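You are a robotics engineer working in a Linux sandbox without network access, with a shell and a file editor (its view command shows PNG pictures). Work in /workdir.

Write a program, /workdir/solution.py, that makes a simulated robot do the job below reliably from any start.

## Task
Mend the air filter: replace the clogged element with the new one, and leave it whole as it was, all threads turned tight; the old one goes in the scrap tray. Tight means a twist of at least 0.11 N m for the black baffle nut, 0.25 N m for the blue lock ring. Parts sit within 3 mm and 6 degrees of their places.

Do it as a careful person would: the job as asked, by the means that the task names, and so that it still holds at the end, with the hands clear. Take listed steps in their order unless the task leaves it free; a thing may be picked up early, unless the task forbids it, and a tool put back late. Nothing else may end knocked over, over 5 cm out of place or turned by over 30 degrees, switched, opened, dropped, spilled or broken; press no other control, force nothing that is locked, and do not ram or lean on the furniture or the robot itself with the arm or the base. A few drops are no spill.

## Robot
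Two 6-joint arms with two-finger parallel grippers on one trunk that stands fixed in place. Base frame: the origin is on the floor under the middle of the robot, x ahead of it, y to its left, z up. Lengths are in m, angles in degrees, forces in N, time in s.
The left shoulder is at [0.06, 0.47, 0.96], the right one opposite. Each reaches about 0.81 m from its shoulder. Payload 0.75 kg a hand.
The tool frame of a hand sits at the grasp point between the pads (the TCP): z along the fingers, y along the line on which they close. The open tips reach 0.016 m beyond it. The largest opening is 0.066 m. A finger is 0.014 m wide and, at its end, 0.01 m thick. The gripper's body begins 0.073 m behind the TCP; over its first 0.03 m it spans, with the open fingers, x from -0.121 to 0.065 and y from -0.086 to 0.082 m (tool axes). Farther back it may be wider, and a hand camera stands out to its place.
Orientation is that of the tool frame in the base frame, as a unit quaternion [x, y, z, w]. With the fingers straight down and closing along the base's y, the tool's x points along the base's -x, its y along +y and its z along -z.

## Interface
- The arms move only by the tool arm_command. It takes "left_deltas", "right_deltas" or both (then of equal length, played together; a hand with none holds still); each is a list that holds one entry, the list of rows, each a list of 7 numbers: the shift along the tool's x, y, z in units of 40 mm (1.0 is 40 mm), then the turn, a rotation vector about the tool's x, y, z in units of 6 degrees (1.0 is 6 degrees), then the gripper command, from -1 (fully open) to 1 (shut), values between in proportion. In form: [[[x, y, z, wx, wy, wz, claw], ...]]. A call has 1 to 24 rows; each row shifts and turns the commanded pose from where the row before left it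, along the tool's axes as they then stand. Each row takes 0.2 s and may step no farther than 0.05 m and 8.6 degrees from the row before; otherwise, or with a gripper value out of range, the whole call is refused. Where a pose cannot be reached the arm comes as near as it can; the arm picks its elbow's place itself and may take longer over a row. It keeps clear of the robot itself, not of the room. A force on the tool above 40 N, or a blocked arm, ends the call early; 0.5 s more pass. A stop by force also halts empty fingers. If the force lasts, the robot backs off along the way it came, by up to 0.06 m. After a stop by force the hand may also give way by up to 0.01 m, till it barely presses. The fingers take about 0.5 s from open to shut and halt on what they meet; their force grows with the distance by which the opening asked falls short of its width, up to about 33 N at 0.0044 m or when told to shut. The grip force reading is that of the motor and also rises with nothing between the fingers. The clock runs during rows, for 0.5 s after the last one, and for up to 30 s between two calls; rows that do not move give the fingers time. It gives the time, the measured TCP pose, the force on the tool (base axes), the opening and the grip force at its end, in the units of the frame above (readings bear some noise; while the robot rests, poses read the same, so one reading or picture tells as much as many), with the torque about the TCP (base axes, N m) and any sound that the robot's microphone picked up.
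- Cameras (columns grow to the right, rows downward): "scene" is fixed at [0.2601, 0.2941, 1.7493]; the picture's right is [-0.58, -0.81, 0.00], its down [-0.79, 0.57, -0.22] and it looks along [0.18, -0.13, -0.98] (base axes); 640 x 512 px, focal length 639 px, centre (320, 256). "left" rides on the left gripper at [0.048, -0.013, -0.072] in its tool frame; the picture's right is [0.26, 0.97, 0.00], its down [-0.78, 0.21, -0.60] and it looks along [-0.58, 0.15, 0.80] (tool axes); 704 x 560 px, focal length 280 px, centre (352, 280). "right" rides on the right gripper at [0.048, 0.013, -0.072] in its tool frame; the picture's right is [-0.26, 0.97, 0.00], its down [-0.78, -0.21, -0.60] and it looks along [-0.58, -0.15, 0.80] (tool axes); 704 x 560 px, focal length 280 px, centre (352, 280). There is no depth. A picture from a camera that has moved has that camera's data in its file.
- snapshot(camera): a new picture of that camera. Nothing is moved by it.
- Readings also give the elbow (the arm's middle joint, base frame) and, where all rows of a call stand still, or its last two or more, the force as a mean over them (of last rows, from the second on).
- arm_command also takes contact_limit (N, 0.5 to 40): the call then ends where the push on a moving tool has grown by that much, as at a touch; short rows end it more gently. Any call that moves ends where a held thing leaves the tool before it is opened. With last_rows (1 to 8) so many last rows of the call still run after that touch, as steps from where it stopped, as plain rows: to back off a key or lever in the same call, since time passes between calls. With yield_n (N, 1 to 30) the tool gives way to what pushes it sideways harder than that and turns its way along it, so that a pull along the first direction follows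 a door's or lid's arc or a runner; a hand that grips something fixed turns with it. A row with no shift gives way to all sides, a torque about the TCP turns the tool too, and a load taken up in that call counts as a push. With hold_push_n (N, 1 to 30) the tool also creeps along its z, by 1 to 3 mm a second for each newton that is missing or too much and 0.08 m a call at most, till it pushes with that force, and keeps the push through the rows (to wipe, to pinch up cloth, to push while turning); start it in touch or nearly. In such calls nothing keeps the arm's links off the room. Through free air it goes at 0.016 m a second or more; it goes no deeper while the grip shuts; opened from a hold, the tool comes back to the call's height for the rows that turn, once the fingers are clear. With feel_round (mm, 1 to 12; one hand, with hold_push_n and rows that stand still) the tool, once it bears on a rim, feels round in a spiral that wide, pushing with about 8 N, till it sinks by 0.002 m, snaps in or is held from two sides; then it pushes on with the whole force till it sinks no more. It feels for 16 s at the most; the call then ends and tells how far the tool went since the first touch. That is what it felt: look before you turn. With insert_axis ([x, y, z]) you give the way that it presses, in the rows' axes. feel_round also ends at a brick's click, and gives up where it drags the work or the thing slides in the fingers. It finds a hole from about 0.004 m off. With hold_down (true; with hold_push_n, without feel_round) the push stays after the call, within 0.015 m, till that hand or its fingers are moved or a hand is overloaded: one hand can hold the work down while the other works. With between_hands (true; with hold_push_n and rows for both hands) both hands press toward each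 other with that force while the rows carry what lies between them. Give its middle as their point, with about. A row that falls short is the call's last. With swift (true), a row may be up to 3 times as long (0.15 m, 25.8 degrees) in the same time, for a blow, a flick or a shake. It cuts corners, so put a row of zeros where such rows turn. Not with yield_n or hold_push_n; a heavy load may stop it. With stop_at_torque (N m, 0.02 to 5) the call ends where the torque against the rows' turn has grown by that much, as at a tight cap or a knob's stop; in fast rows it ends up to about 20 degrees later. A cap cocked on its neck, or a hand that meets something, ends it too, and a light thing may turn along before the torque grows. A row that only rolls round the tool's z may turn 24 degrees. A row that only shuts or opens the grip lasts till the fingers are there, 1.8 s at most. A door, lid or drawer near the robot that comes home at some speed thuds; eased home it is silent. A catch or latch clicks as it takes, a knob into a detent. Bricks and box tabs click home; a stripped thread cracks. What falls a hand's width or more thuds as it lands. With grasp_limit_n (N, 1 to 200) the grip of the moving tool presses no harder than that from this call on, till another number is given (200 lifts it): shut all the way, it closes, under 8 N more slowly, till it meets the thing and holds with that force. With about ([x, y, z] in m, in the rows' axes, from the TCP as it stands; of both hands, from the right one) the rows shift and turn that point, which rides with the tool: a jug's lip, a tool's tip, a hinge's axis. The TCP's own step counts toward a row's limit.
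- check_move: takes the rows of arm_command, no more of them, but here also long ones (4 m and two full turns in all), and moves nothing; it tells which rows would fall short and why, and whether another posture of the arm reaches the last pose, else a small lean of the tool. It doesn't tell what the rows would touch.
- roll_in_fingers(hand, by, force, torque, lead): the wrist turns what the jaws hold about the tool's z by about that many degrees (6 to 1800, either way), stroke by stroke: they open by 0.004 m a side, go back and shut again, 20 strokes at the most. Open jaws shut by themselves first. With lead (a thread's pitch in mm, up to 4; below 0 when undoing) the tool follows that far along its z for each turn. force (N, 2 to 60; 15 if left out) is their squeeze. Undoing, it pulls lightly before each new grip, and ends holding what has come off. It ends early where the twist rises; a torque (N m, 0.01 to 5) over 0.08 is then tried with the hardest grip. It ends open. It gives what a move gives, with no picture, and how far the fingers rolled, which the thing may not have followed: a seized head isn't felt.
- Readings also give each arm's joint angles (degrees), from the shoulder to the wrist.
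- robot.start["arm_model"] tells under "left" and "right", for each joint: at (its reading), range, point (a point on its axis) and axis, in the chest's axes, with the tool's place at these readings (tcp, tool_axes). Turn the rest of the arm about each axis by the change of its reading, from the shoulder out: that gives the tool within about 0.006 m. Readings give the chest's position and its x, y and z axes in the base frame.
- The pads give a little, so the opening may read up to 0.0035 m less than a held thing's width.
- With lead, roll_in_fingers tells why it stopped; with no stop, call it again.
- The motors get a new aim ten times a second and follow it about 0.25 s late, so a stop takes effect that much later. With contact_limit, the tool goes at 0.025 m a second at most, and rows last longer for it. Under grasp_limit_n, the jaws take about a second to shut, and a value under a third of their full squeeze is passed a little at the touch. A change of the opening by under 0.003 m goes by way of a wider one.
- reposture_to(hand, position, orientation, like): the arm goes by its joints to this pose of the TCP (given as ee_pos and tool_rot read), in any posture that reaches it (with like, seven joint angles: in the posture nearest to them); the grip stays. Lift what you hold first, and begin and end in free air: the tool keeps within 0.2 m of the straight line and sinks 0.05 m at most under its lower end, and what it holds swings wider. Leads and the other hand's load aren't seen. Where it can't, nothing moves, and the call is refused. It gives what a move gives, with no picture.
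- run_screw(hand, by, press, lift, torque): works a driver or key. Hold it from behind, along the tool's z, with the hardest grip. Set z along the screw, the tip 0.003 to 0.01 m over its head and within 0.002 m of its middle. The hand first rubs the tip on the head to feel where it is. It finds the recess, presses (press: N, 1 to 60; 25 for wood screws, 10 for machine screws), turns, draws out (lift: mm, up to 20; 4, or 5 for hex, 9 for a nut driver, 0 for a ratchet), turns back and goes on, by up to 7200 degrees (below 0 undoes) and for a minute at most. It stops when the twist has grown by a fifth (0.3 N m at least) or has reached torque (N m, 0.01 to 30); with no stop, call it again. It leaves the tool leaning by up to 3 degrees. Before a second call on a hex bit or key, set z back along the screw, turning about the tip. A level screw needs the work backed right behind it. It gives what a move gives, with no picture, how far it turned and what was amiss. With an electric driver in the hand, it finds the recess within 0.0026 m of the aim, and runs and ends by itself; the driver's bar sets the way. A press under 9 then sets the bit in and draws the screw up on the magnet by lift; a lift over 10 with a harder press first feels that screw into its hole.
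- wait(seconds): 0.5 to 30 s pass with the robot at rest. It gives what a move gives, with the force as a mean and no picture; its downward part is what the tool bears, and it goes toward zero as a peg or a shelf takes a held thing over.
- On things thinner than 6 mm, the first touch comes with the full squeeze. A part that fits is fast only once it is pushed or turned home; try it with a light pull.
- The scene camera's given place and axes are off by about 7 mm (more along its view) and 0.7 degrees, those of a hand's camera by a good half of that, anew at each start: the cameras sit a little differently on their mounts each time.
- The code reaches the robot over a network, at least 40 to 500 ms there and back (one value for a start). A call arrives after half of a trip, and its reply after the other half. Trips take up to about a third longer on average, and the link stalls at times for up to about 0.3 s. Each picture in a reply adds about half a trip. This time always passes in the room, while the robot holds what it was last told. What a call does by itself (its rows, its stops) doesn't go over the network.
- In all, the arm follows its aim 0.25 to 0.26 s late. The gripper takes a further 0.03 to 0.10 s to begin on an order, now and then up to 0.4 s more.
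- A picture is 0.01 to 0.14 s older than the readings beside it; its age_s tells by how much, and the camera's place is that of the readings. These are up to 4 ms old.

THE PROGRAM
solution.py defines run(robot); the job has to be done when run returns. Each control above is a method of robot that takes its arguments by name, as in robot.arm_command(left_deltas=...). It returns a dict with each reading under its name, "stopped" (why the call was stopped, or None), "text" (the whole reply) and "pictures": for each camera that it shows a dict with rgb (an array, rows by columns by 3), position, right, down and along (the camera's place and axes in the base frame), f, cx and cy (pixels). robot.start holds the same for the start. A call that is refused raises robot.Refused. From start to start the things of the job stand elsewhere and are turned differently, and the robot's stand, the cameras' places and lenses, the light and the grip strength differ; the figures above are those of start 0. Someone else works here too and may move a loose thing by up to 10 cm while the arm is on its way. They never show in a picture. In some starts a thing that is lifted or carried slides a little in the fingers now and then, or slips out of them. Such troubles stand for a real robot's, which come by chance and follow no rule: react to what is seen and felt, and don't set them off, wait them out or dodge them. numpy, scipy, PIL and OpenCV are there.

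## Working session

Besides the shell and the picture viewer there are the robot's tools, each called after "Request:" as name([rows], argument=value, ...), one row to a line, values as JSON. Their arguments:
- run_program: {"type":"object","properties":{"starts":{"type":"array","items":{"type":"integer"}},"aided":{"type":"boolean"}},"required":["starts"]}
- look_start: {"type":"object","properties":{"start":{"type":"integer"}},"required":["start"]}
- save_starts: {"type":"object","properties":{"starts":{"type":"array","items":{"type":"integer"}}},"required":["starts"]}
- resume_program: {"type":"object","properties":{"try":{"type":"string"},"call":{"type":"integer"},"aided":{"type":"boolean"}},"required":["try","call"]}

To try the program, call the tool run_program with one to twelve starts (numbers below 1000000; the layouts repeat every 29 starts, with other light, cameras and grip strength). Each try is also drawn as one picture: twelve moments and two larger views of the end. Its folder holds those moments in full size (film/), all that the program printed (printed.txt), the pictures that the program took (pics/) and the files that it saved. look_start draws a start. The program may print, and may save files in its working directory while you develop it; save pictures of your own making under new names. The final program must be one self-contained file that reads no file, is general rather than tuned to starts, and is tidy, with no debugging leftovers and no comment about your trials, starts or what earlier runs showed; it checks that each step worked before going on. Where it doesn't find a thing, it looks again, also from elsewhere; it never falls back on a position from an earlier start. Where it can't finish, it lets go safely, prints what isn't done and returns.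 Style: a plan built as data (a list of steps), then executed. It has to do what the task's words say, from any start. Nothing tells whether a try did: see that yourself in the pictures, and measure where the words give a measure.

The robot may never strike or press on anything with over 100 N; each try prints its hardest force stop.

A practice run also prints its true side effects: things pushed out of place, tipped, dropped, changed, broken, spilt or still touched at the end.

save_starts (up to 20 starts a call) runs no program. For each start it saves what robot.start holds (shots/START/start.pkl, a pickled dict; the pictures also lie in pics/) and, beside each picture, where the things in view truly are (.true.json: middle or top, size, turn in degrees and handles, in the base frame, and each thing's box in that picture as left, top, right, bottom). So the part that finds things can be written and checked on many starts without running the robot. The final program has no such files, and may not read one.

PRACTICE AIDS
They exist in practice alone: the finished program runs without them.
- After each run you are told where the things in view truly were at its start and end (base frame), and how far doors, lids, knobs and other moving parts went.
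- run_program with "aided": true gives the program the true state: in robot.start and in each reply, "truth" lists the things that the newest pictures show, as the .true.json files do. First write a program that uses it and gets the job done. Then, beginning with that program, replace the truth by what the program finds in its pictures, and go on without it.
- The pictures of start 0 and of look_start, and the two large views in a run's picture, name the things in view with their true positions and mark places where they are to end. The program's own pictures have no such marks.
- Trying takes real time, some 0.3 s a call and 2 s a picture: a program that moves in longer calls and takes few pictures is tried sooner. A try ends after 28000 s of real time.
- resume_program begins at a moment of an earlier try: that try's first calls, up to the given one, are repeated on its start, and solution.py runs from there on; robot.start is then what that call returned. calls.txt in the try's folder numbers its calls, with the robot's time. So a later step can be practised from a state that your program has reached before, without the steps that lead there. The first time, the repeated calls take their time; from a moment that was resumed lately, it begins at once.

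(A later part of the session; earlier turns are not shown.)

```bash
cd /workdir; cat dev/lib.py dev/mk.sh dev/x0.py dev/x6.py dev/ed.py; sed -n 70,135p runs/037_start522/calls.txt | tr '\n' ';'
```

```text
import glob,pickle,json,sys,time
src=''.join(open(f).read() for f in sorted(glob.glob('/workdir/src/[a-y]_*.py')))
exec(compile(src,'src','exec'))
np.set_printoptions(precision=2,suppress=True,linewidth=170)
def mm(v): return np.round(np.asarray(v)*1000,1).tolist()
def logview(l):
    rgb=l["rgb"]
    if isinstance(rgb,bytes): rgb=cv2.imdecode(np.frombuffer(rgb,np.uint8),1)
    P=l['pose']; v=View(dict(rgb=rgb,f=l['f'],cx=l['centre'][0],cy=l['centre'][1],right=P[:3,0],down=P[:3,1],along=P[:3,2],position=P[:3,3]))
    v.blind=np.unpackbits(l['blind']).reshape(v.blind.shape).astype(bool); return v
def truths(s):
    T={}
    for f in glob.glob(f'/workdir/shots/{s}/**/*.true.json',recursive=True):
        d=json.load(open(f)); d=d if isinstance(d,list) else d.get('things',d)
        for t in d: T[t['name']]=t
    return T
def start(s): return pickle.load(open(f'/workdir/shots/{s}/start.pkl','rb'))
def draw(v,model,pose,scale=3,size=70,col=(0,0,255),im=None):
    rel=inv(v.pose)@pose; c=v.project(apply(pose,[0,0,.01])); x0,y0=(c-size).astype(int)
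    if im is None: im=cv2.warpAffine(v.rgb[:,:,::-1],np.array([[scale,0,-x0*scale+(scale-1)/2],[0,scale,-y0*scale+(scale-1)/2]],float),(2*size*scale,2*size*scale),flags=cv2.INTER_CUBIC)
    for ch,o in model(inv(rel)[:3,3]):
        for p in outline_in(v,rel,o)[0]: cv2.circle(im,tuple(((p-(x0,y0))*scale-.5).round().astype(int).tolist()),1,col,-1)
    return im
def sheet(ims,cols,path='/tmp/m.png'):
    ims=list(ims)
    while len(ims)%cols: ims.append(ims[0]*0)
    cv2.imwrite(path,np.vstack([np.hstack(ims[i:i+cols]) for i in range(0,len(ims),cols)]))
import re,types
def parts(): 
    class R: pass
    job=Job.__new__(Job); ini=Arm.__init__; Arm.__init__=lambda *a:None
    Job.__init__(job,None); Arm.__init__=ini; return job
def cases(pattern):
    out=[]
    for d in sorted(glob.glob('/workdir/runs/'+pattern)):
        try: L=pickle.load(open(d+'/log.pkl','rb'))
        except Exception: continue
        step=''
        for l in open(d+'/dbg.txt'):
            if ' STEP ' in l: step=l
            m=re.search(r'#(\d+) (sight|hold|height) (.*) TRUE \[(\S+), (\S+)\] foot (\S+) tilt (\S+)',l)
            if not m: continue
            i=int(m[1]); txt=m[3] if m[2]=='sight' else step
            key='bowl' if 'bowl' in txt or 'ring' in txt else 'nut' if 'nut' in txt else 'old' if 'clogged' in txt else 'new'
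            if i<len(L): out.append(dict(run=d.split('/')[-1],i=i,kind=m[2],key=key,p=np.array([float(m[4]),float(m[5]),float(m[6])])/1000,tilt=float(m[7]),l=L[i]))
    return out
def fingers_only(v,l):
    a=Arm.__new__(Arm); a.mount=l['mount']; v.blind[:]=False
    for piece in finger_hulls(l['opening']): v.blind|=covered(v,apply(v.pose@inv(l['mount']),piece))>0
    return v
#!/bin/bash
cd /workdir; cat src/[a-y]_*.py dev/dbg.py "$1" > solution.py; python3 -c "import ast;ast.parse(open('/workdir/solution.py').read())"


# deliberate drops
class Quit(Exception): pass
def drop(job,arm):
    part=arm.load; row=lambda c:{arm.name+'_deltas':[[[0]*6+[c]]]}
    job.robot.arm_command(**row(max(-1,1-2*(part.width+.012)/OPEN)))
    job.robot.arm_command(**{arm.name+'_deltas':[[[0]*6+[max(-1,1-2*(part.width+.012)/OPEN)]]*3]}); 
    arm.claw=max(-1,1-2*(part.width+.012)/OPEN); x,y,_=arm.tool[:3,3]; arm.load=None
    part.pose,part.lost=standing((x,y,part.rest*(math.hypot(x,y)<.015))),True
    job.robot.wait(seconds=2)
    job.robot.snapshot(camera=arm.name); job.robot.snapshot(camera='scene')
    P('DROPPED',part.name,'from',mm(arm.tool[:3,3]),tstr(part), D.truth.get('clear filter bowl',{}) if part.name=='bowl' else '')
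    if D.truth[NAMES[part.name]]['centre'][2]<.7: raise Quit
def fetch(job,part):
    if not carry_out(job,'fetch',(lambda job:job.fetch(part),),[]): raise Quit
    arm=job.hand; P('FETCHED',tstr(part),mm(arm.hold[:3,3]),'slant %.1f'%arm.slant)
def drops(job,key,cases):
    part=job.parts[key]; arm=job.hand
    for where,h in cases:
        fetch(job,part)
        if where=='axis':
            def at(z): return standing((0,0,z),turn_of((pointing_down((0,0,0),arm.bearing((0,0)))@arm.hold)[:3,:3])[2])@inv(arm.hold)
            job.travel(arm,at(OVER_STUD)); job.look(arm); arm.move(at(max(OVER_STUD,part.rest+h)),within=.0015); job.look(arm); arm.move(at(part.rest+h),step=.006,within=.0015)
        elif where=='side':
            spot=unit(job.free_spots(part,{arm})[0][1])*h
            tool=standing(spot+.127*UP,turn_of((pointing_down((0,0,0),arm.bearing((0,0)))@arm.hold)[:3,:3])[2])@inv(arm.hold)
            job.travel(arm,tool)
        else:
            tool=job.plan_place(arm,job.free_spots(part,{arm}))[1]
            job.travel(arm,raised(tool,h)); arm.move(arm.in_reach(raised(tool,h)))
        drop(job,arm)
        carry_out(job,'recover',(Job.recover,),[])
    fetch(job,part)

def over(job,key):
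    t=job.threads[key]; arm=job.hand; name=NAMES[t.part.name]
    job.straddle(t,STROKE); job.thread_height(t); job.grip_thread(t,STROKE,HARDEST); out=[]
    for k in range(44):
        try: arm.roll(arm.command[5]-2.5)
        except Trouble: break
        tq=arm.reply['left_ft_torque'][2]; out.append(str(tq))
        if k%2: job.robot.snapshot(camera='left'); out.append('(%d)'%D.truth[name]['yaw'])
    P('OVER',key,' '.join(out)); job.swing_back(t,0); job.thread_height(t)
    job.grip_thread(t,-60,HARDEST); out=[]
    for k in range(40):
        arm.roll(arm.command[5]+2.5); out.append(str(arm.reply['left_ft_torque'][2]))
        if k%2: job.robot.snapshot(camera='left'); out.append('(%d)'%D.truth[name]['yaw'])
    P('BACK',key,' '.join(out)); job.swing_back(t,0); job.screw_tight(key)
ORDER={(315,80):[.06,.035,.045,.07],(365,130):[.04,.012,.06,.025],(465,130):[.08,.04,.06,.09]}
def exp(job):
    order=ORDER.get(tuple(int(round(v*200))*5 for v in D.F))
    if not order:
        for k,step in enumerate(PLAN0[2:-1],2):
            assert carry_out(job,*step)
            if k in (9,11): over(job,step[1][1])
        return
    for step in PLAN0[2:3]: assert carry_out(job,*step)
    try: drops(job,'bowl',[('side',r) for r in order])
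    except Quit: P('QUIT')
_hunt=Job.hunt
def hunt(job,*a):
    try: return _hunt(job,*a)
    except Trouble: raise Quit
Job.hunt=hunt
Job.exp=exp; PLAN0=PLAN[:]
PLAN[2:]=[('exp',(exp,),[])]
Job.let_go=lambda job:None
ATTEMPTS=3
def sub(path, old, new):
    s=open(path).read(); assert s.count(old)==1,(path,old[:60],s.count(old)); open(path,'w').write(s.replace(old,new))
def redo(path, name, new):
    """replace a def (method or function) by name"""
    import re
    s=open(path).read(); m=re.search(r'^( *)def '+name+r'\(',s,re.M); assert m,name
    ind=len(m[1]); lines=s[m.start():].split('\n'); n=1
    while n<len(lines) and (not lines[n].strip() or len(lines[n])-len(lines[n].lstrip())>ind): n+=1
    while not lines[n-1].strip(): n-=1
    open(path,'w').write(s[:m.start()]+new.strip('\n')+'\n'+'\n'.join(lines[n:]))
A='src/a_geo.py';B='src/b_vis.py';C='src/c_arm.py';D='src/d_bench.py';E='src/e_job.py';F='src/f_run.py'
70 132.0 s snapshot;71 133.2 s arm_command;72 134.6 s arm_command;73 134.6 s snapshot;74 137.4 s arm_command;75 137.4 s snapshot;76 139.2 s arm_command;77 143.0 s arm_command;78 143.0 s snapshot;79 146.1 s arm_command;80 148.3 s arm_command;81 149.1 s arm_command;82 150.2 s arm_command;83 151.0 s arm_command;84 151.7 s arm_command;85 151.8 s snapshot;86 157.9 s arm_command;87 159.4 s arm_command;88 160.2 s arm_command;89 160.2 s snapshot;90 161.8 s arm_command;91 163.2 s arm_command;92 163.2 s snapshot;93 165.2 s arm_command;94 165.3 s snapshot;95 167.5 s arm_command;96 169.1 s arm_command;97 170.6 s arm_command;98 172.2 s arm_command;99 173.7 s arm_command;100 175.1 s arm_command;101 176.4 s arm_command;102 177.4 s arm_command;103 181.0 s arm_command;104 181.9 s arm_command;105 185.5 s arm_command;106 185.5 s snapshot;107 187.2 s arm_command;108 188.7 s arm_command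;109 190.1 s arm_command;110 191.7 s arm_command;111 195.3 s arm_command;112 196.2 s arm_command;113 199.8 s arm_command;114 199.8 s snapshot;115 201.6 s arm_command;116 203.7 s arm_command;117 207.2 s arm_command;118 208.2 s arm_command;119 211.8 s arm_command;120 211.8 s snapshot;121 213.6 s arm_command;122 215.2 s arm_command;123 216.8 s arm_command;124 218.4 s arm_command;125 219.9 s arm_command;126 223.5 s arm_command;127 224.4 s arm_command;128 228.0 s arm_command;129 228.0 s snapshot;130 229.6 s arm_command;131 231.2 s arm_command;132 232.7 s arm_command;133 234.8 s arm_command;134 238.3 s arm_command;135 239.3 s arm_command;
```

```bash
cd /workdir; cat src/b_vis.py
```

```text
# ---------------------------------------------------------------- pictures

def is_bench(rgb):
    red, green, blue = cv2.split(cv2.blur(rgb, (3, 3)))
    level = (red + green + blue) / 3 + 10
    return (green - (red + blue) / 2 > 0.1 * level) & (green - red > 0.09 * level) & (level > 45)


class View:
    """A picture, balanced on the bench's green, with its camera's pose.

    channel holds the images in which edges are sought, colour the masks by which things are spotted.
    """

    def __init__(self, picture):
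        self.rgb = np.asarray(picture["rgb"])
        self.f, self.centre = picture["f"], np.array([picture["cx"], picture["cy"]])
        axes = np.stack([picture["right"], picture["down"], picture["along"]], 1)
        self.pose = frame(Rotation.from_matrix(axes).as_matrix(), picture["position"])
        self.blind = np.zeros(self.rgb.shape[:2], bool)
        rgb = self.rgb.astype(np.float32)
        bench = is_bench(rgb)
        if bench.mean() > 0.02:
            rgb *= BENCH_GREEN / np.median(rgb[bench], 0)
            bench = is_bench(rgb)
        red, green, blue = cv2.split(rgb)
        light = (red + green + blue) / 3
        share = 110 / (light + 10)
        self.channel = {
            "any": rgb * 0.6,
            "dark": -light,
            "grey": ((red + blue) / 2 - green) * share,
            "blue": (blue - (red + green) / 2) * share,
            "yellow": (np.minimum(red, green) - blue) * share,
        }
        self.channel["black"] = self.channel["grey"] - light
        neutral = ~bench & (abs(red - blue) * share < 22)
        masks = {
            "green": bench,
            "white": neutral & (light > 110),
            "black": neutral & (light < 110),
            "brown": ((red - green) * share > 14) & (light < 100) & (self.channel["yellow"] < 48),
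            "blue": self.channel["blue"] > 25,
            "yellow": self.channel["yellow"] > 48,
        }
        self.colour = {name: mask.astype(np.float32) for name, mask in masks.items()}

    def pixels(self, points):
        """Pixels of points given in the camera's frame."""
        return self.centre + self.f * points[..., :2] / np.maximum(points[..., 2:], 1e-3)

    def project(self, points):
        return self.pixels(apply(inv(self.pose), points))

    def on_level(self, pixel, height):
        """Where the ray through a pixel meets the level plane at that height."""
        ray = self.pose[:3, :3] @ np.r_[(np.asarray(pixel) - self.centre) / self.f, 1]
        return self.pose[:3, 3] + ray * (height - self.pose[2, 3]) / min(ray[2], -1e-3)

    def sees(self, pixels):
        rows, columns = self.blind.shape
        u, v = pixels[..., 0], pixels[..., 1]
        inside = (u > 3) & (v > 3) & (u < columns - 3) & (v < rows - 3)
        return inside & ~self.blind[np.clip(v, 0, rows - 1).astype(int), np.clip(u, 0, columns - 1).astype(int)]

    def sample(self, image, pixels):
        flat = (pixels.reshape(len(pixels), -1, 2) - 0.5).astype(np.float32)
        values = cv2.remap(image, flat[..., 0], flat[..., 1], cv2.INTER_LINEAR, borderMode=cv2.BORDER_REPLICATE)
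        return values.reshape(pixels.shape[:-1] + image.shape[2:])


# An outline is (points, tangents, outward directions). A model maps the camera's place, in the
# thing's own frame, to a list of (channel, outline); the channel falls off in the outward direction.

def segment(start, end, outward, count):
    start, end = np.array(start, float), np.array(end, float)
    along = (np.arange(count)[:, None] + 0.5) / count
    return start + along * (end - start), np.tile(unit(end - start), (count, 1)), np.tile(outward, (count, 1)) * 1.0


def circle(radius, height, count):
    angle = np.arange(count) * 2 * np.pi / count
    out = np.stack([np.cos(angle), np.sin(angle), 0 * angle], 1)
    return out * radius + height * UP, np.cross(UP, out), out


def joined(*outlines):
    return tuple(np.concatenate(column) for column in zip(*outlines))


def where(outline, keep):
    return tuple(column[keep] for column in outline)


def facing(outline, eye):
    return ((eye - outline[0]) * outline[2]).sum(1) > 0


def cylinder(eye, radius, low, high, count):
    """The silhouette of a cylinder that stands on the z axis."""
    pieces = []
    for height, sign in ((low, -1), (high, 1)):
        rim = circle(radius, height, count)
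        points, tangents, outward = where(rim, facing(rim, eye) != (sign * (eye[2] - height) > 0))
        pieces.append((points, tangents, unit(outward + sign * UP)))
    if norm(eye[:2]) > 1.2 * radius:
        for sign in (-1, 1):
            angle = math.atan2(eye[1], eye[0]) + sign * math.acos(radius / norm(eye[:2]))
            out = np.array([math.cos(angle), math.sin(angle), 0])
            pieces.append(segment(out * radius + low * UP, out * radius + high * UP, out,
                                  math.ceil(count * (high - low) / (10 * radius))))
    return joined(*pieces)


def visible(eye, outline, columns, beyond=0.0):
    """The part of an outline that no column (radius, low, high) hides; with beyond 1, nor backs."""
    points = outline[0]
    hidden = np.zeros(len(points), bool)
    ray = eye - points
    rise = np.where(abs(ray[:, 2]) < 1e-6, 1e-6, ray[:, 2])
    nearest = -(points[:, :2] * ray[:, :2]).sum(1) / np.maximum((ray[:, :2] ** 2).sum(1), 1e-12)
    for radius, low, high in columns:
        first, last = np.sort(np.clip([(low - points[:, 2]) / rise, (high - points[:, 2]) / rise], -beyond, 1), 0)
        closest = points[:, :2] + np.clip(nearest, first, last)[:, None] * ray[:, :2]
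        hidden |= (norm(closest, axis=1) < radius) & (last > first)
    return where(outline, ~hidden)


def silhouette(eye, columns, count):
    return joined(*[visible(eye, cylinder(eye, *column, count), [other for other in columns if other != column], 1.0)
                    for column in columns])


def find_edges(view, channel, pixels, normals, reach):
    """Offsets along the normals to the strongest nearby fall of a channel, and where one was found."""
    steps = np.arange(-reach - 1.5, reach + 1.51, 0.5)
    sideways = normals[:, ::-1] * (-1, 1)
    probes = (pixels[:, None, None] + steps[:, None, None] * normals[:, None, None]
              + np.array([-1, 0, 1])[:, None] * sideways[:, None, None])
    profile = view.sample(view.channel[channel], probes).mean(2)
    fall, steps = profile[:, :-4] - profile[:, 4:], steps[2:-2]
    if channel == "any":
        fall = np.sqrt(8 * norm(fall, axis=2))
    peak = (fall[:, 1:-1] >= fall[:, :-2]) & (fall[:, 1:-1] > fall[:, 2:])
    score = np.where(peak, (fall * np.exp(-0.5 * (steps / (0.8 * reach + 1)) ** 2))[:, 1:-1], -1e9)
    row, best = np.arange(len(pixels)), score.argmax(1) + 1
    before, top, after = fall[row, best - 1], fall[row, best], fall[row, best + 1]
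    offset = steps[best] + 0.25 * (before - after) / np.minimum(before - 2 * top + after, -1e-6)
    return offset, peak[row, best - 1] & (top > 5)


def outline_in(view, relative, outline):
    """The pixels and outward normals of an outline's part that the view shows, and its points."""
    points, tangents, outward = outline
    pixels = view.pixels(apply(relative, points))
    normals = unit(view.pixels(apply(relative, points + 1e-4 * tangents)) - pixels)[:, ::-1] * (1, -1)
    normals *= np.sign(((view.pixels(apply(relative, points + 1e-4 * outward)) - pixels) * normals).sum(1))[:, None]
    keep = view.sees(pixels)
    return pixels[keep], normals[keep], points[keep]


class Fit:
    """The pose at which a model's outlines lie on a picture's edges.

    spread is how far (m, m, m, rad, rad, rad in the thing's own axes) the pose may lie from the
    guess. Of the outline's points in view, count were found and missing were not; support is the share found.
    """

    def __init__(self, view, model, guess, spread, reaches=(6, 4, 2.5, 2)):
        camera = inv(view.pose)
        prior = np.diag((0.4 / np.asarray(spread, float)) ** 2)
        self.pose, self.information = guess, np.zeros((6, 6))
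        self.support, self.count, self.missing = 0.0, 0, 0
        for reach in reaches:
            relative, found, shown = camera @ self.pose, [], 0
            for channel, outline in model(inv(relative)[:3, 3]):
                pixels, normals, points = outline_in(view, relative, outline)
                if len(pixels):
                    offset, good = find_edges(view, channel, pixels, normals, reach)
                    found.append(where((points, pixels + offset[:, None] * normals, normals), good))
                    shown += len(pixels)
            if not found:
                return
            points, edges, normals = joined(*found)
            for turn in range(5):
                relative = camera @ self.pose
                seen = apply(relative, points)
                miss = ((view.pixels(seen) - edges) * normals).sum(1)
                depth = np.maximum(seen[:, 2:], 1e-3)
                slope = view.f / depth * np.c_[normals, -(normals * seen[:, :2] / depth).sum(1)] @ relative[:3, :3]
                jacobian = np.c_[slope, np.cross(points, slope)]
                weight = (1 + (miss / max(0.6, 0.6 * reach * 0.6 ** turn)) ** 2) ** -2
                self.information = jacobian.T @ (jacobian * weight[:, None])
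                pull = jacobian.T @ (weight * miss) + prior @ difference(guess, self.pose)
                self.pose = moved(self.pose, -np.linalg.solve(self.information + prior, pull))
            self.count = int((abs(miss) < np.maximum(1.0, 0.0005 * view.f / depth[:, 0])).sum())
            self.support, self.missing = self.count / shown, shown - self.count


def sweep(view, model, guess, span, step, yaws=(0,), band=0.003):
    """The level shift and turn of a guess at which the model's outlines show the most contrast."""
    line = np.arange(-span, span + 1e-9, step)
    shifts = np.array([(x, y, 0) for x in line for y in line])
    blur = max(0.6, 0.4 * step * view.f / norm(guess[:3, 3] - view.pose[:3, 3]))
    smooth, best = {}, (-np.inf, guess)
    for yaw in yaws:
        pose = frame(turned((0, 0, yaw)) @ guess[:3, :3], guess[:3, 3])
        score = np.zeros(len(shifts))
        for channel, outline in model(apply(inv(pose), view.pose[:3, 3])):
            points, _, outward = where(outline, slice(None, None, 3))
            if len(points) == 0 or channel == "any":
                continue
            if channel not in smooth:
                smooth[channel] = cv2.GaussianBlur(view.channel[channel], (0, 0), blur)
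            inner, outer = (view.project(apply(pose, points + sign * band * outward) + shifts[:, None])
                            for sign in (-1, 1))
            contrast = view.sample(smooth[channel], inner) - view.sample(smooth[channel], outer)
            score += (np.clip(contrast, -20, 20) * view.sees(outer) * view.sees(inner)).sum(1)
        if score.max() > best[0]:
            best = score.max(), frame(origin=shifts[score.argmax()]) @ pose
    return best[1]


# ---------------------------------------------------------------- shapes

def finger_model(opening):
    """The three straight edges of each finger's silhouette, in the tool frame."""
    lines = []
    for side in (-1, 1):
        heel = np.array([-0.0022, side * opening / 2, TIP])
        back = np.array([-0.362, side * 0.1, -1])
        shoulder = np.array([0.0077, side * (opening / 2 + 0.0019), TIP])
        ridge = np.array([0.198, side * 0.44, -1])
        lines += [segment(heel + (0.0015, 0, 0), heel + (0.0088, 0, 0), (0, 0, 1), 14),
                  segment(heel + 0.002 * back, heel + 0.04 * back, (-1, 0, 0), 40),
                  segment(shoulder + 0.003 * ridge, shoulder + 0.02 * ridge, (1, 0, 0), 30)]
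    return lambda eye: [("dark", joined(*lines))]


def finger_hulls(opening):
    """Convex pieces, in the tool frame, that enclose what a hand's camera sees of its fingers."""
    pieces = []
    for side in (-1, 1):
        corners = [(-0.0022, 0, TIP), (0.0081, 0, TIP), (0.0081, 0.002, TIP), (-0.0022, 0.002, TIP),
                   (-0.024, 0.006, -0.044), (0.02, 0.006, -0.044), (0.02, 0.029, -0.044), (-0.024, 0.029, -0.044)]
        pieces.append(np.array([(x, side * (opening / 2 + y), z) for x, y, z in corners]))
    return pieces


def base_model(columns):
    """The filter's plate and bolts, z up from the bench; columns are what stands on its axis."""
    corners = [(0.05, -0.07), (0.05, 0.07), (-0.05, 0.07), (-0.05, -0.07)]
    outward = [(1, 0, 0), (0, 1, 0), (-1, 0, 0), (0, -1, 0)]
    plate = joined(*[segment((*corners[k], 0.008), (*corners[(k + 1) % 4], 0.008), outward[k], 40) for k in range(4)])
    columns = [(0.041, 0, 0.048), (0.027, 0.04, 0.061), *columns]

    def model(eye):
        bolts = []
        for place in ((x, y, 0) for x in (-0.039, 0.039) for y in (-0.059, 0.059)):
            points, tangents, out = cylinder(eye - place, 0.0048, 0.0093, 0.0132, 20)
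            bolts.append((points + place, tangents, out))
        return [("grey", visible(eye, plate, columns)), ("dark", visible(eye, joined(*bolts), columns))]
    return model


def hand_points(opening):
    """Points, in the tool frame, on the parts of a hand that could meet something."""
    points = [(x, y, -0.073) for x in np.linspace(-0.121, 0.065, 11) for y in (-0.03, 0, 0.03)]
    points += [(x, y, -0.073) for x in (-0.035, 0, 0.035) for y in np.linspace(-0.086, 0.086, 9)]
    for back in (0, 0.015, 0.03, 0.045, 0.06):
        points += [(x * (0.007 + 0.25 * back), side * (opening / 2 + y), TIP - back)
                   for x in (-1, 1) for y in (0, 0.008 + 0.4 * back) for side in (-1, 1)]
    return np.array(points)


# Round things are stacks of columns (radius, low, high), z up from the middle of the underside.
ELEMENT = [(0.01245, 0.0, 0.0297)]
NUT = [(0.0138, 0.0, 0.0035), (0.0112, 0.0035, 0.0152)]
RING = [(0.0293, 0.0, 0.0166)]
BOWL = [(0.0185, 0.0166, 0.066)]
DRAIN = [(0.0047, 0.068, 0.078), (0.0033, 0.078, 0.0805)]


def element_model(eye, channel="grey"):
    radius, low, high = ELEMENT[0]
    parts = [(channel, silhouette(eye, ELEMENT, 64))]
    for end, sign in ((low, -1), (high, 1)):
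        if sign * (eye[2] - end) > 0.3 * norm(eye[:2]):
            rim = circle(radius, end, 64)
            parts.append(("any", joined(where(rim, facing(rim, eye)), circle(0.0072, end, 48))))
    return parts


def close_element_model(eye):
    return element_model(eye, "any")


def nut_model(eye, channel="black"):
    parts = [(channel, silhouette(eye, NUT, 64))]
    if abs(eye[2]) > 0.5 * norm(eye[:2]):
        parts.append(("dark", circle(0.0033, NUT[1][2] * (eye[2] > 0), 16)))
    return parts


def close_nut_model(eye):
    return nut_model(eye, "dark")


def ring_model(eye):
    parts = [("blue", visible(eye, silhouette(eye, RING, 96), [(0.021, 0.0176, 0.07)] + DRAIN))]
    if eye[2] > 0.5 * norm(eye[:2]):
        lip = circle(0.0192, RING[0][2], 48)
        points, tangents, outward = where(lip, facing(lip, eye))
        parts.append(("blue", (points, tangents, -outward)))
    return parts


def bowl_model(eye):
    return ring_model(eye) + [("yellow", silhouette(eye, DRAIN, 24))]


@dataclass(eq=False)
class Part:
    """A loose round part. Heights are those of its underside."""

    name: str
    colour: str
    columns: list
    model: object            # its outlines against the bench ...
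    close_model: object      # ... and in the fingers or on the filter
    grip_height: float       # of the TCP above its underside
    width: float             # between the pads
    lying_tilt: float
    rest: float              # its height when set on the filter
    leeway: float            # how much higher it may seem when it sits there
    sink: float = 0.0        # how much farther the hand goes down once it rests
    reversible: bool = False
    pose: object = None      # where it was last seen
    turn: float = 0.0        # how far carrying it has turned it
    lost: bool = False

    def __post_init__(self):
        self.radius, self.height = self.columns[0][0], self.columns[-1][2]
        self.points = np.concatenate([circle(radius, z, 16)[0] for radius, *ends in self.columns for z in ends])
        self.waist = np.mean(max((ends for _, *ends in self.columns), key=np.ptp)) * UP
        self.gape = min(OPEN, self.width + 0.024)

    def resting(self, tilt):
        """Its pose on the bench, tipped by this much towards x, with its middle over the origin."""
        pose = frame(turned((0, tilt, 0)))
        points = apply(pose, self.points)
        pose[:3, 3] = -apply(pose, (0, 0, self.columns[0][2] / 2))[0], 0, -points[:, 2].min()
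        return pose

    def lit_points(self, pose):
        """Points on the faces that are turned upward at this pose."""
        radius, low, high = self.columns[0]
        side, _, outward = joined(*[circle(0.95 * radius, z, 24) for z in np.linspace(low, high, 5)[1:4]])
        faces = [circle(0.8 * radius, z, 24)[0] for z, sign in ((low, -1), (high, 1)) if sign * pose[2, 2] > 0.7]
        return apply(pose, np.concatenate(faces + [side[outward @ pose[2, :3] > 0.7]]))

    @property
    def on_filter(self):
        return self.pose is not None and norm(self.pose[:2, 3]) < 0.015 and self.pose[2, 3] > 0.04

    @property
    def sits(self):
        aside, above = norm(self.pose[:2, 3]), self.pose[2, 3] - self.rest
        return aside < 0.003 and -0.008 < above < self.leeway and tilt_of(self.pose) < 6


@dataclass
class Thread:
    """How a part is screwed on."""

    name: str
    part: Part
    model: object
    grip_height: float
    width: float
    pitch: float
    seat: float              # the part's height when screwed home
    tight: float             # the twist at which it counts as tight
    gauged: bool = False     # whether seat is as the camera has seen it
```

```bash
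cd /workdir; cat src/a_geo.py src/d_bench.py
```

```text
"""Mend the air filter: open it, scrap the clogged element, fit the new one and screw it all tight.

Things are found by fitting their outlines to the pictures of the hand cameras. The same pictures show
the filter's plate, against which each arm's true place is kept up to date. PLAN, at the end, lists the steps.
"""

import itertools
import math
from dataclasses import dataclass

import cv2
import numpy as np
from scipy import ndimage
from scipy.spatial.transform import Rotation

inv = np.linalg.inv
norm = np.linalg.norm
UP = np.array([0.0, 0.0, 1.0])
JOINTS = [0, 1, 3, 4, 5, 6]      # the third of the seven readings is a dummy
TIP = 0.016                      # the fingertips reach this far beyond the TCP
OPEN = 0.066
TRUNK_FRONT = 0.17               # the robot's own body reaches this far ahead
BENCH_HEIGHTS = np.arange(0.68, 0.81, 0.03)      # the levels at which the filter is sought
RING_SEAT = 0.0494
BENCH_GREEN = np.array([108, 137, 116], np.float32)


class Trouble(Exception):
    """A step did not work out."""


# ---------------------------------------------------------------- geometry

def frame(rotation=None, origin=(0, 0, 0)):
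    pose = np.eye(4)
    pose[:3, 3] = origin
    if rotation is not None:
        pose[:3, :3] = rotation
    return pose


def turned(vector):
    """Rotation matrix of a rotation vector in degrees."""
    return cv2.Rodrigues(np.radians(np.asarray(vector, float)))[0]


def turn_of(matrix):
    return Rotation.from_matrix(matrix).as_rotvec(degrees=True)


def apply(pose, points):
    return np.asarray(points) @ pose[:3, :3].T + pose[:3, 3]


def unit(vector):
    return vector / np.maximum(norm(vector, axis=-1, keepdims=True), 1e-12)


def excess(value, limit):
    return np.maximum(value - limit, 0.0)


def wrap(degrees):
    return (degrees + 180) % 360 - 180


def standing(position, yaw=0.0):
    return frame(turned((0, 0, yaw)), position)


def pointing_down(position, yaw):
    """Tool pose with the fingers straight down; at yaw 0 they close along y."""
    return frame(turned((0, 0, yaw)) @ np.diag([-1.0, 1.0, -1.0]), position)


def yaw_of(tool):
    return math.degrees(math.atan2(-tool[0, 1], tool[1, 1]))


def tilt_of(pose):
    return math.degrees(math.acos(np.clip(pose[2, 2], -1, 1)))


def raised(pose, height):
    return frame(origin=height * UP) @ pose


def tipped(pose, vector):
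    """The pose turned about its own origin by a rotation vector in the outer axes."""
    return frame(turned(vector) @ pose[:3, :3], pose[:3, 3])


def difference(a, b):
    """Shift (m) and turn (rad) that take pose a to pose b, in a's axes."""
    step = inv(a) @ b
    return np.r_[step[:3, 3], np.radians(turn_of(step[:3, :3]))]


def moved(pose, step):
    return pose @ frame(turned(np.degrees(step[3:])), step[:3])


# ---------------------------------------------------------------- the bench

CELL = 0.004
PLATE = np.array([(x, y, z) for x in (-0.05, 0.05) for y in (-0.07, 0.07) for z in (0, 0.008)])
HOUSING = np.concatenate([circle(radius, z, 12)[0] for radius, z in ((0.037, 0.008), (0.037, 0.045), (0.012, 0.07))])
LOOKALIKES = {"white": PLATE, "black": HOUSING}      # what, of the filter itself, has a loose part's colour
GRID = np.array([[(x, y, 0.0) for y in np.arange(-0.52, 0.52, CELL)] for x in np.arange(-0.4, 0.4, CELL)])


def from_above(view, colour, height):
    """A colour's mask on the grid, taken at a height over the bench, and which cells the view shows."""
    pixels = view.project(GRID + height * UP)
    seen = view.sees(pixels)
    return view.sample(view.colour[colour], pixels) * seen, seen


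def covered(view, points):
    """The mask of what a convex thing covers in a view."""
    hull = cv2.convexHull(np.clip(view.project(points), -3000, 3000).astype(np.int32))
    return cv2.dilate(cv2.fillConvexPoly(np.zeros(view.blind.shape, np.float32), hull, 1), np.ones((7, 7), np.uint8))


def box_mean(image, size):
    return ndimage.uniform_filter(image, 2 * round(size / CELL / 2) + 1)


def find_filter(view, levels):
    """The best supported pose of the closed filter in a view, sought at these levels of the bench."""
    base = base_model([(0.032, 0.04, 0.075), (0.022, 0.06, 0.135)])

    def model(eye):
        seat = RING_SEAT * UP
        return base(eye) + [(channel, (points + seat, *rest)) for channel, (points, *rest) in ring_model(eye - seat)]

    blue = cv2.dilate(np.uint8(view.colour["blue"]), np.ones((5, 5)))
    count, _, sizes, middles = cv2.connectedComponentsWithStats(blue)
    best = (0.0, None)
    for blob in sorted(range(1, count), key=lambda blob: -sizes[blob, 4])[:4]:
        for bench in levels:
            place = view.on_level(middles[blob], bench + 0.06) - 0.06 * UP
            across = sizes[blob, 2:4].max() * norm(place + 0.06 * UP - view.pose[:3, 3]) / view.f
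            if 0.035 < across < 0.13:
                guess = sweep(view, model, standing(place), 0.016, 0.004, range(-90, 90, 10), 0.004)
                fit = Fit(view, model, guess, [0.02] * 3 + [0.08] * 3, (8, 5, 3, 2))
                if fit.count > 70 and tilt_of(fit.pose) < 12 and fit.support > best[0]:
                    best = fit.support, fit.pose
        if best[0] > 0.6:
            break
    return best


def find_tray(view):
    """The corners of the yellow tray, if the view shows most of it."""
    yellow, _ = from_above(view, "yellow", 0.024)
    labels, count = ndimage.label(ndimage.binary_opening(yellow > 0.5, iterations=2))
    for label in range(1, count + 1):
        cells = GRID[labels == label][:, :2].astype(np.float32)
        box = cv2.minAreaRect(cells)
        if len(cells) * CELL ** 2 > 0.005 and 0.08 < min(box[1]) and 0.1 < max(box[1]) < 0.16:
            return np.c_[cv2.boxPoints(box), np.zeros(4)]
    return None


def share_of(view, colours, points):
    """Which share of these points shows one of the colours; 0 if few of them are in view."""
    pixels = view.project(points)
    pixels = pixels[view.sees(pixels)]
    if len(pixels) < 0.3 * len(points):
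        return 0.0
    return sum(view.sample(view.colour[colour], pixels) for colour in colours).mean()


def fit_part(view, part, guess, span=0.012, yaws=(0,)):
    """How well, and at which pose near the guess, a view shows the part as it stands or lies."""
    model = part.model
    if guess[2, 3] > 0.04:
        model, span = part.close_model, 0.0
    if span:
        guess = sweep(view, model, guess, span, 0.002, yaws, 0.002)
    lying = abs(guess[2, 2]) < 0.7
    spread = [0.003, 0.004, 0.004, 0.2, 0.03, 1e-4] if lying else [0.004, 0.004, 0.003, 0.008, 0.008, 1e-4]
    fit = Fit(view, model, guess, spread, (5, 3, 2, 2))
    if fit.count < 24 or share_of(view, [part.colour], part.lit_points(fit.pose)) < 0.5:
        return 0.0, guess
    return fit.support, fit.pose


def stands_free(view, points):
    """Whether a view shows bench, tray or the filter's plate round most of a thing."""
    inside = covered(view, points)
    around = (cv2.dilate(inside, np.ones((7, 7))) > inside) & ~view.blind
    ground = view.colour["green"] + view.colour["yellow"] + covered(view, PLATE) > 0
    return view.sees(view.project(points)).mean() > 0.5 and ground[around].mean() > 0.55


def search_part(view, part):
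    """The best supported pose of a part anywhere on the bench, in whichever way it has come to rest."""
    mask, _ = from_above(view, part.colour, 0.75 * part.columns[0][2])
    if part.colour in LOOKALIKES:
        mask *= 1 - view.sample(covered(view, LOOKALIKES[part.colour]), view.project(GRID + part.waist))
    score = box_mean(mask, 1.6 * part.radius) - box_mean(mask, 5 * part.radius)
    peaks = (score > 0.15) & (score == ndimage.maximum_filter(score, 9)) & (norm(GRID, axis=-1) > 0.045)
    halo = circle(2.4 * part.radius, 0, 24)[0]
    places = [place for place in GRID[peaks][np.argsort(-score[peaks])]
              if norm(place) < 0.08 or share_of(view, ["green", "yellow"], place + halo) > 0.3]
    best = (0.0, None)
    for place in places[:6]:
        leeway = 0.008 + 0.025 * norm(place - view.pose[:3, 3])
        for tilt, yaws, handicap in ((0, (0,), 0), (180, (0,), 0.15), (part.lying_tilt, range(0, 360, 15), 0.03)):
            support, pose = fit_part(view, part, standing(place) @ part.resting(tilt), 0.016, yaws)
            points = apply(pose, part.points)
            rests = abs(points[:, 2].min() - 0.003) < leeway and norm(points[:, :2], axis=1).min() > 0.03
            if support - handicap > best[0] and rests and stands_free(view, points):
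                best = support - handicap, pose
    return best
```

```bash
cd /workdir; ls runs/037_start522/pics | grep png | sort -n | tr '\n' ' '; python3 - <<'E'
import cv2,glob,numpy as np
fs=[f'runs/037_start522/pics/{n}_left.png' for n in ['076','083','088','092','094','098','106','111','114']]
ims=[]
for f in fs:
    im=cv2.imread(f); im=cv2.resize(im,(528,420)); cv2.putText(im,f[-12:],(5,20),0,0.7,(0,0,255),2); ims.append(im)
cv2.imwrite('/tmp/m.png',np.vstack([np.hstack(ims[i:i+3]) for i in range(0,9,3)]))
E
```

```text
000_left.png 000_right.png 000_scene.png 004_right.png 005_right.png 006_right.png 009_right.png 011_right.png 014_right.png 018_left.png 019_left.png 020_left.png 022_left.png 025_left.png 029_left.png 032_left.png 036_left.png 047_left.png 055_left.png 064_left.png 076_left.png 083_left.png 088_left.png 092_left.png 094_left.png 098_left.png 106_left.png 111_left.png 114_left.png 116_left.png 130_left.png 139_left.png 146_left.png 157_left.png 166_left.png 175_left.png 181_left.png 190_left.png 197_left.png 202_left.png 205_left.png 207_left.png 211_left.png 215_left.png 217_left.png 223_left.png 228_left.png 231_left.png 239_left.png 243_left.png 246_left.png 248_left.png 250_left.png 258_left.png 259_left.png 263_right.png 266_right.png 271_right.png 275_right.png 278_right.png 280_right.png 286_right.png 292_left.png 295_left.png 300_left.png 303_left.png 305_left.png 312_left.png 316_left.png 319_left.png 322_left.png 327_left.png 331_left.png 336_left.png 339_left.png 347_left.png 350_left.png 354_left.png 362_left.png 367_left.png 370_left.png 372_left.png 378_left.png 381_left.png 391_left.png 395_left.png 400_left.png 403_left.png 406_left.png 413_left.png 425_left.png 437_left.png 446_left.png 453_left.png 460_left.png 467_left.png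 474_left.png 482_left.png 509_left.png 512_left.png 515_left.png 517_left.png 520_left.png 523_left.png 526_left.png 529_left.png 532_left.png 535_left.png 539_left.png 542_left.png 545_left.png 548_left.png 551_left.png 554_left.png 557_left.png 560_left.png 563_left.png 566_left.png 569_left.png 572_left.png 576_left.png 579_left.png 583_left.png 593_left.png 595_left.png 597_left.png 600_left.png 603_left.png 606_left.png 610_left.png 612_left.png 615_left.png 617_left.png 620_left.png 622_left.png 625_left.png 627_left.png 630_left.png 632_left.png 635_left.png 638_left.png 641_left.png 643_left.png 647_left.png 650_left.png 653_left.png 655_left.png 658_left.png 661_left.png 664_left.png 666_left.png 669_left.png 672_left.png 675_left.png 678_left.png 682_left.png 685_left.png 687_left.png 690_left.png 693_left.png 696_left.png 698_left.png 704_left.png 706_left.png 708_left.png 711_left.png 714_left.png 717_left.png 721_left.png 724_left.png 727_left.png 730_left.png 733_left.png 736_left.png 739_left.png 742_left.png 745_left.png 748_left.png 751_left.png 754_left.png 757_left.png 760_left.png 763_left.png 767_left.png 770_left.png 773_left.png 776_left.png 779_left.png 782_left.png 785_left.png 788_left.png 791_left.png 794_left.png 797_left.png 800_left.png 803_left.png 806_left.png 809_left.png 812_left.png 816_left.png 819_left.png 825_left.png 827_left.png 829_left.png 832_left.png 835_left.png 838_left.png 841_left.png 844_left.png 847_left.png 850_left.png 853_left.png 856_left.png 859_left.png 862_left.png 866_left.png 869_left.png 872_left.png 875_left.png 878_left.png 881_left.png 884_left.png 887_left.png 890_left.png 893_left.png 896_left.png 899_left.png 902_left.png 905_left.png 908_left.png 911_left.png 914_left.png 917_left.png 921_left.png 924_left.png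 927_left.png 930_left.png 933_left.png 936_left.png 939_left.png 945_left.png 947_left.png 949_left.png 952_left.png 955_left.png 958_left.png 961_left.png 964_left.png 967_left.png 970_left.png 973_left.png 977_left.png 980_left.png 983_left.png 986_left.png 989_left.png 992_left.png 1000_left.png 
```

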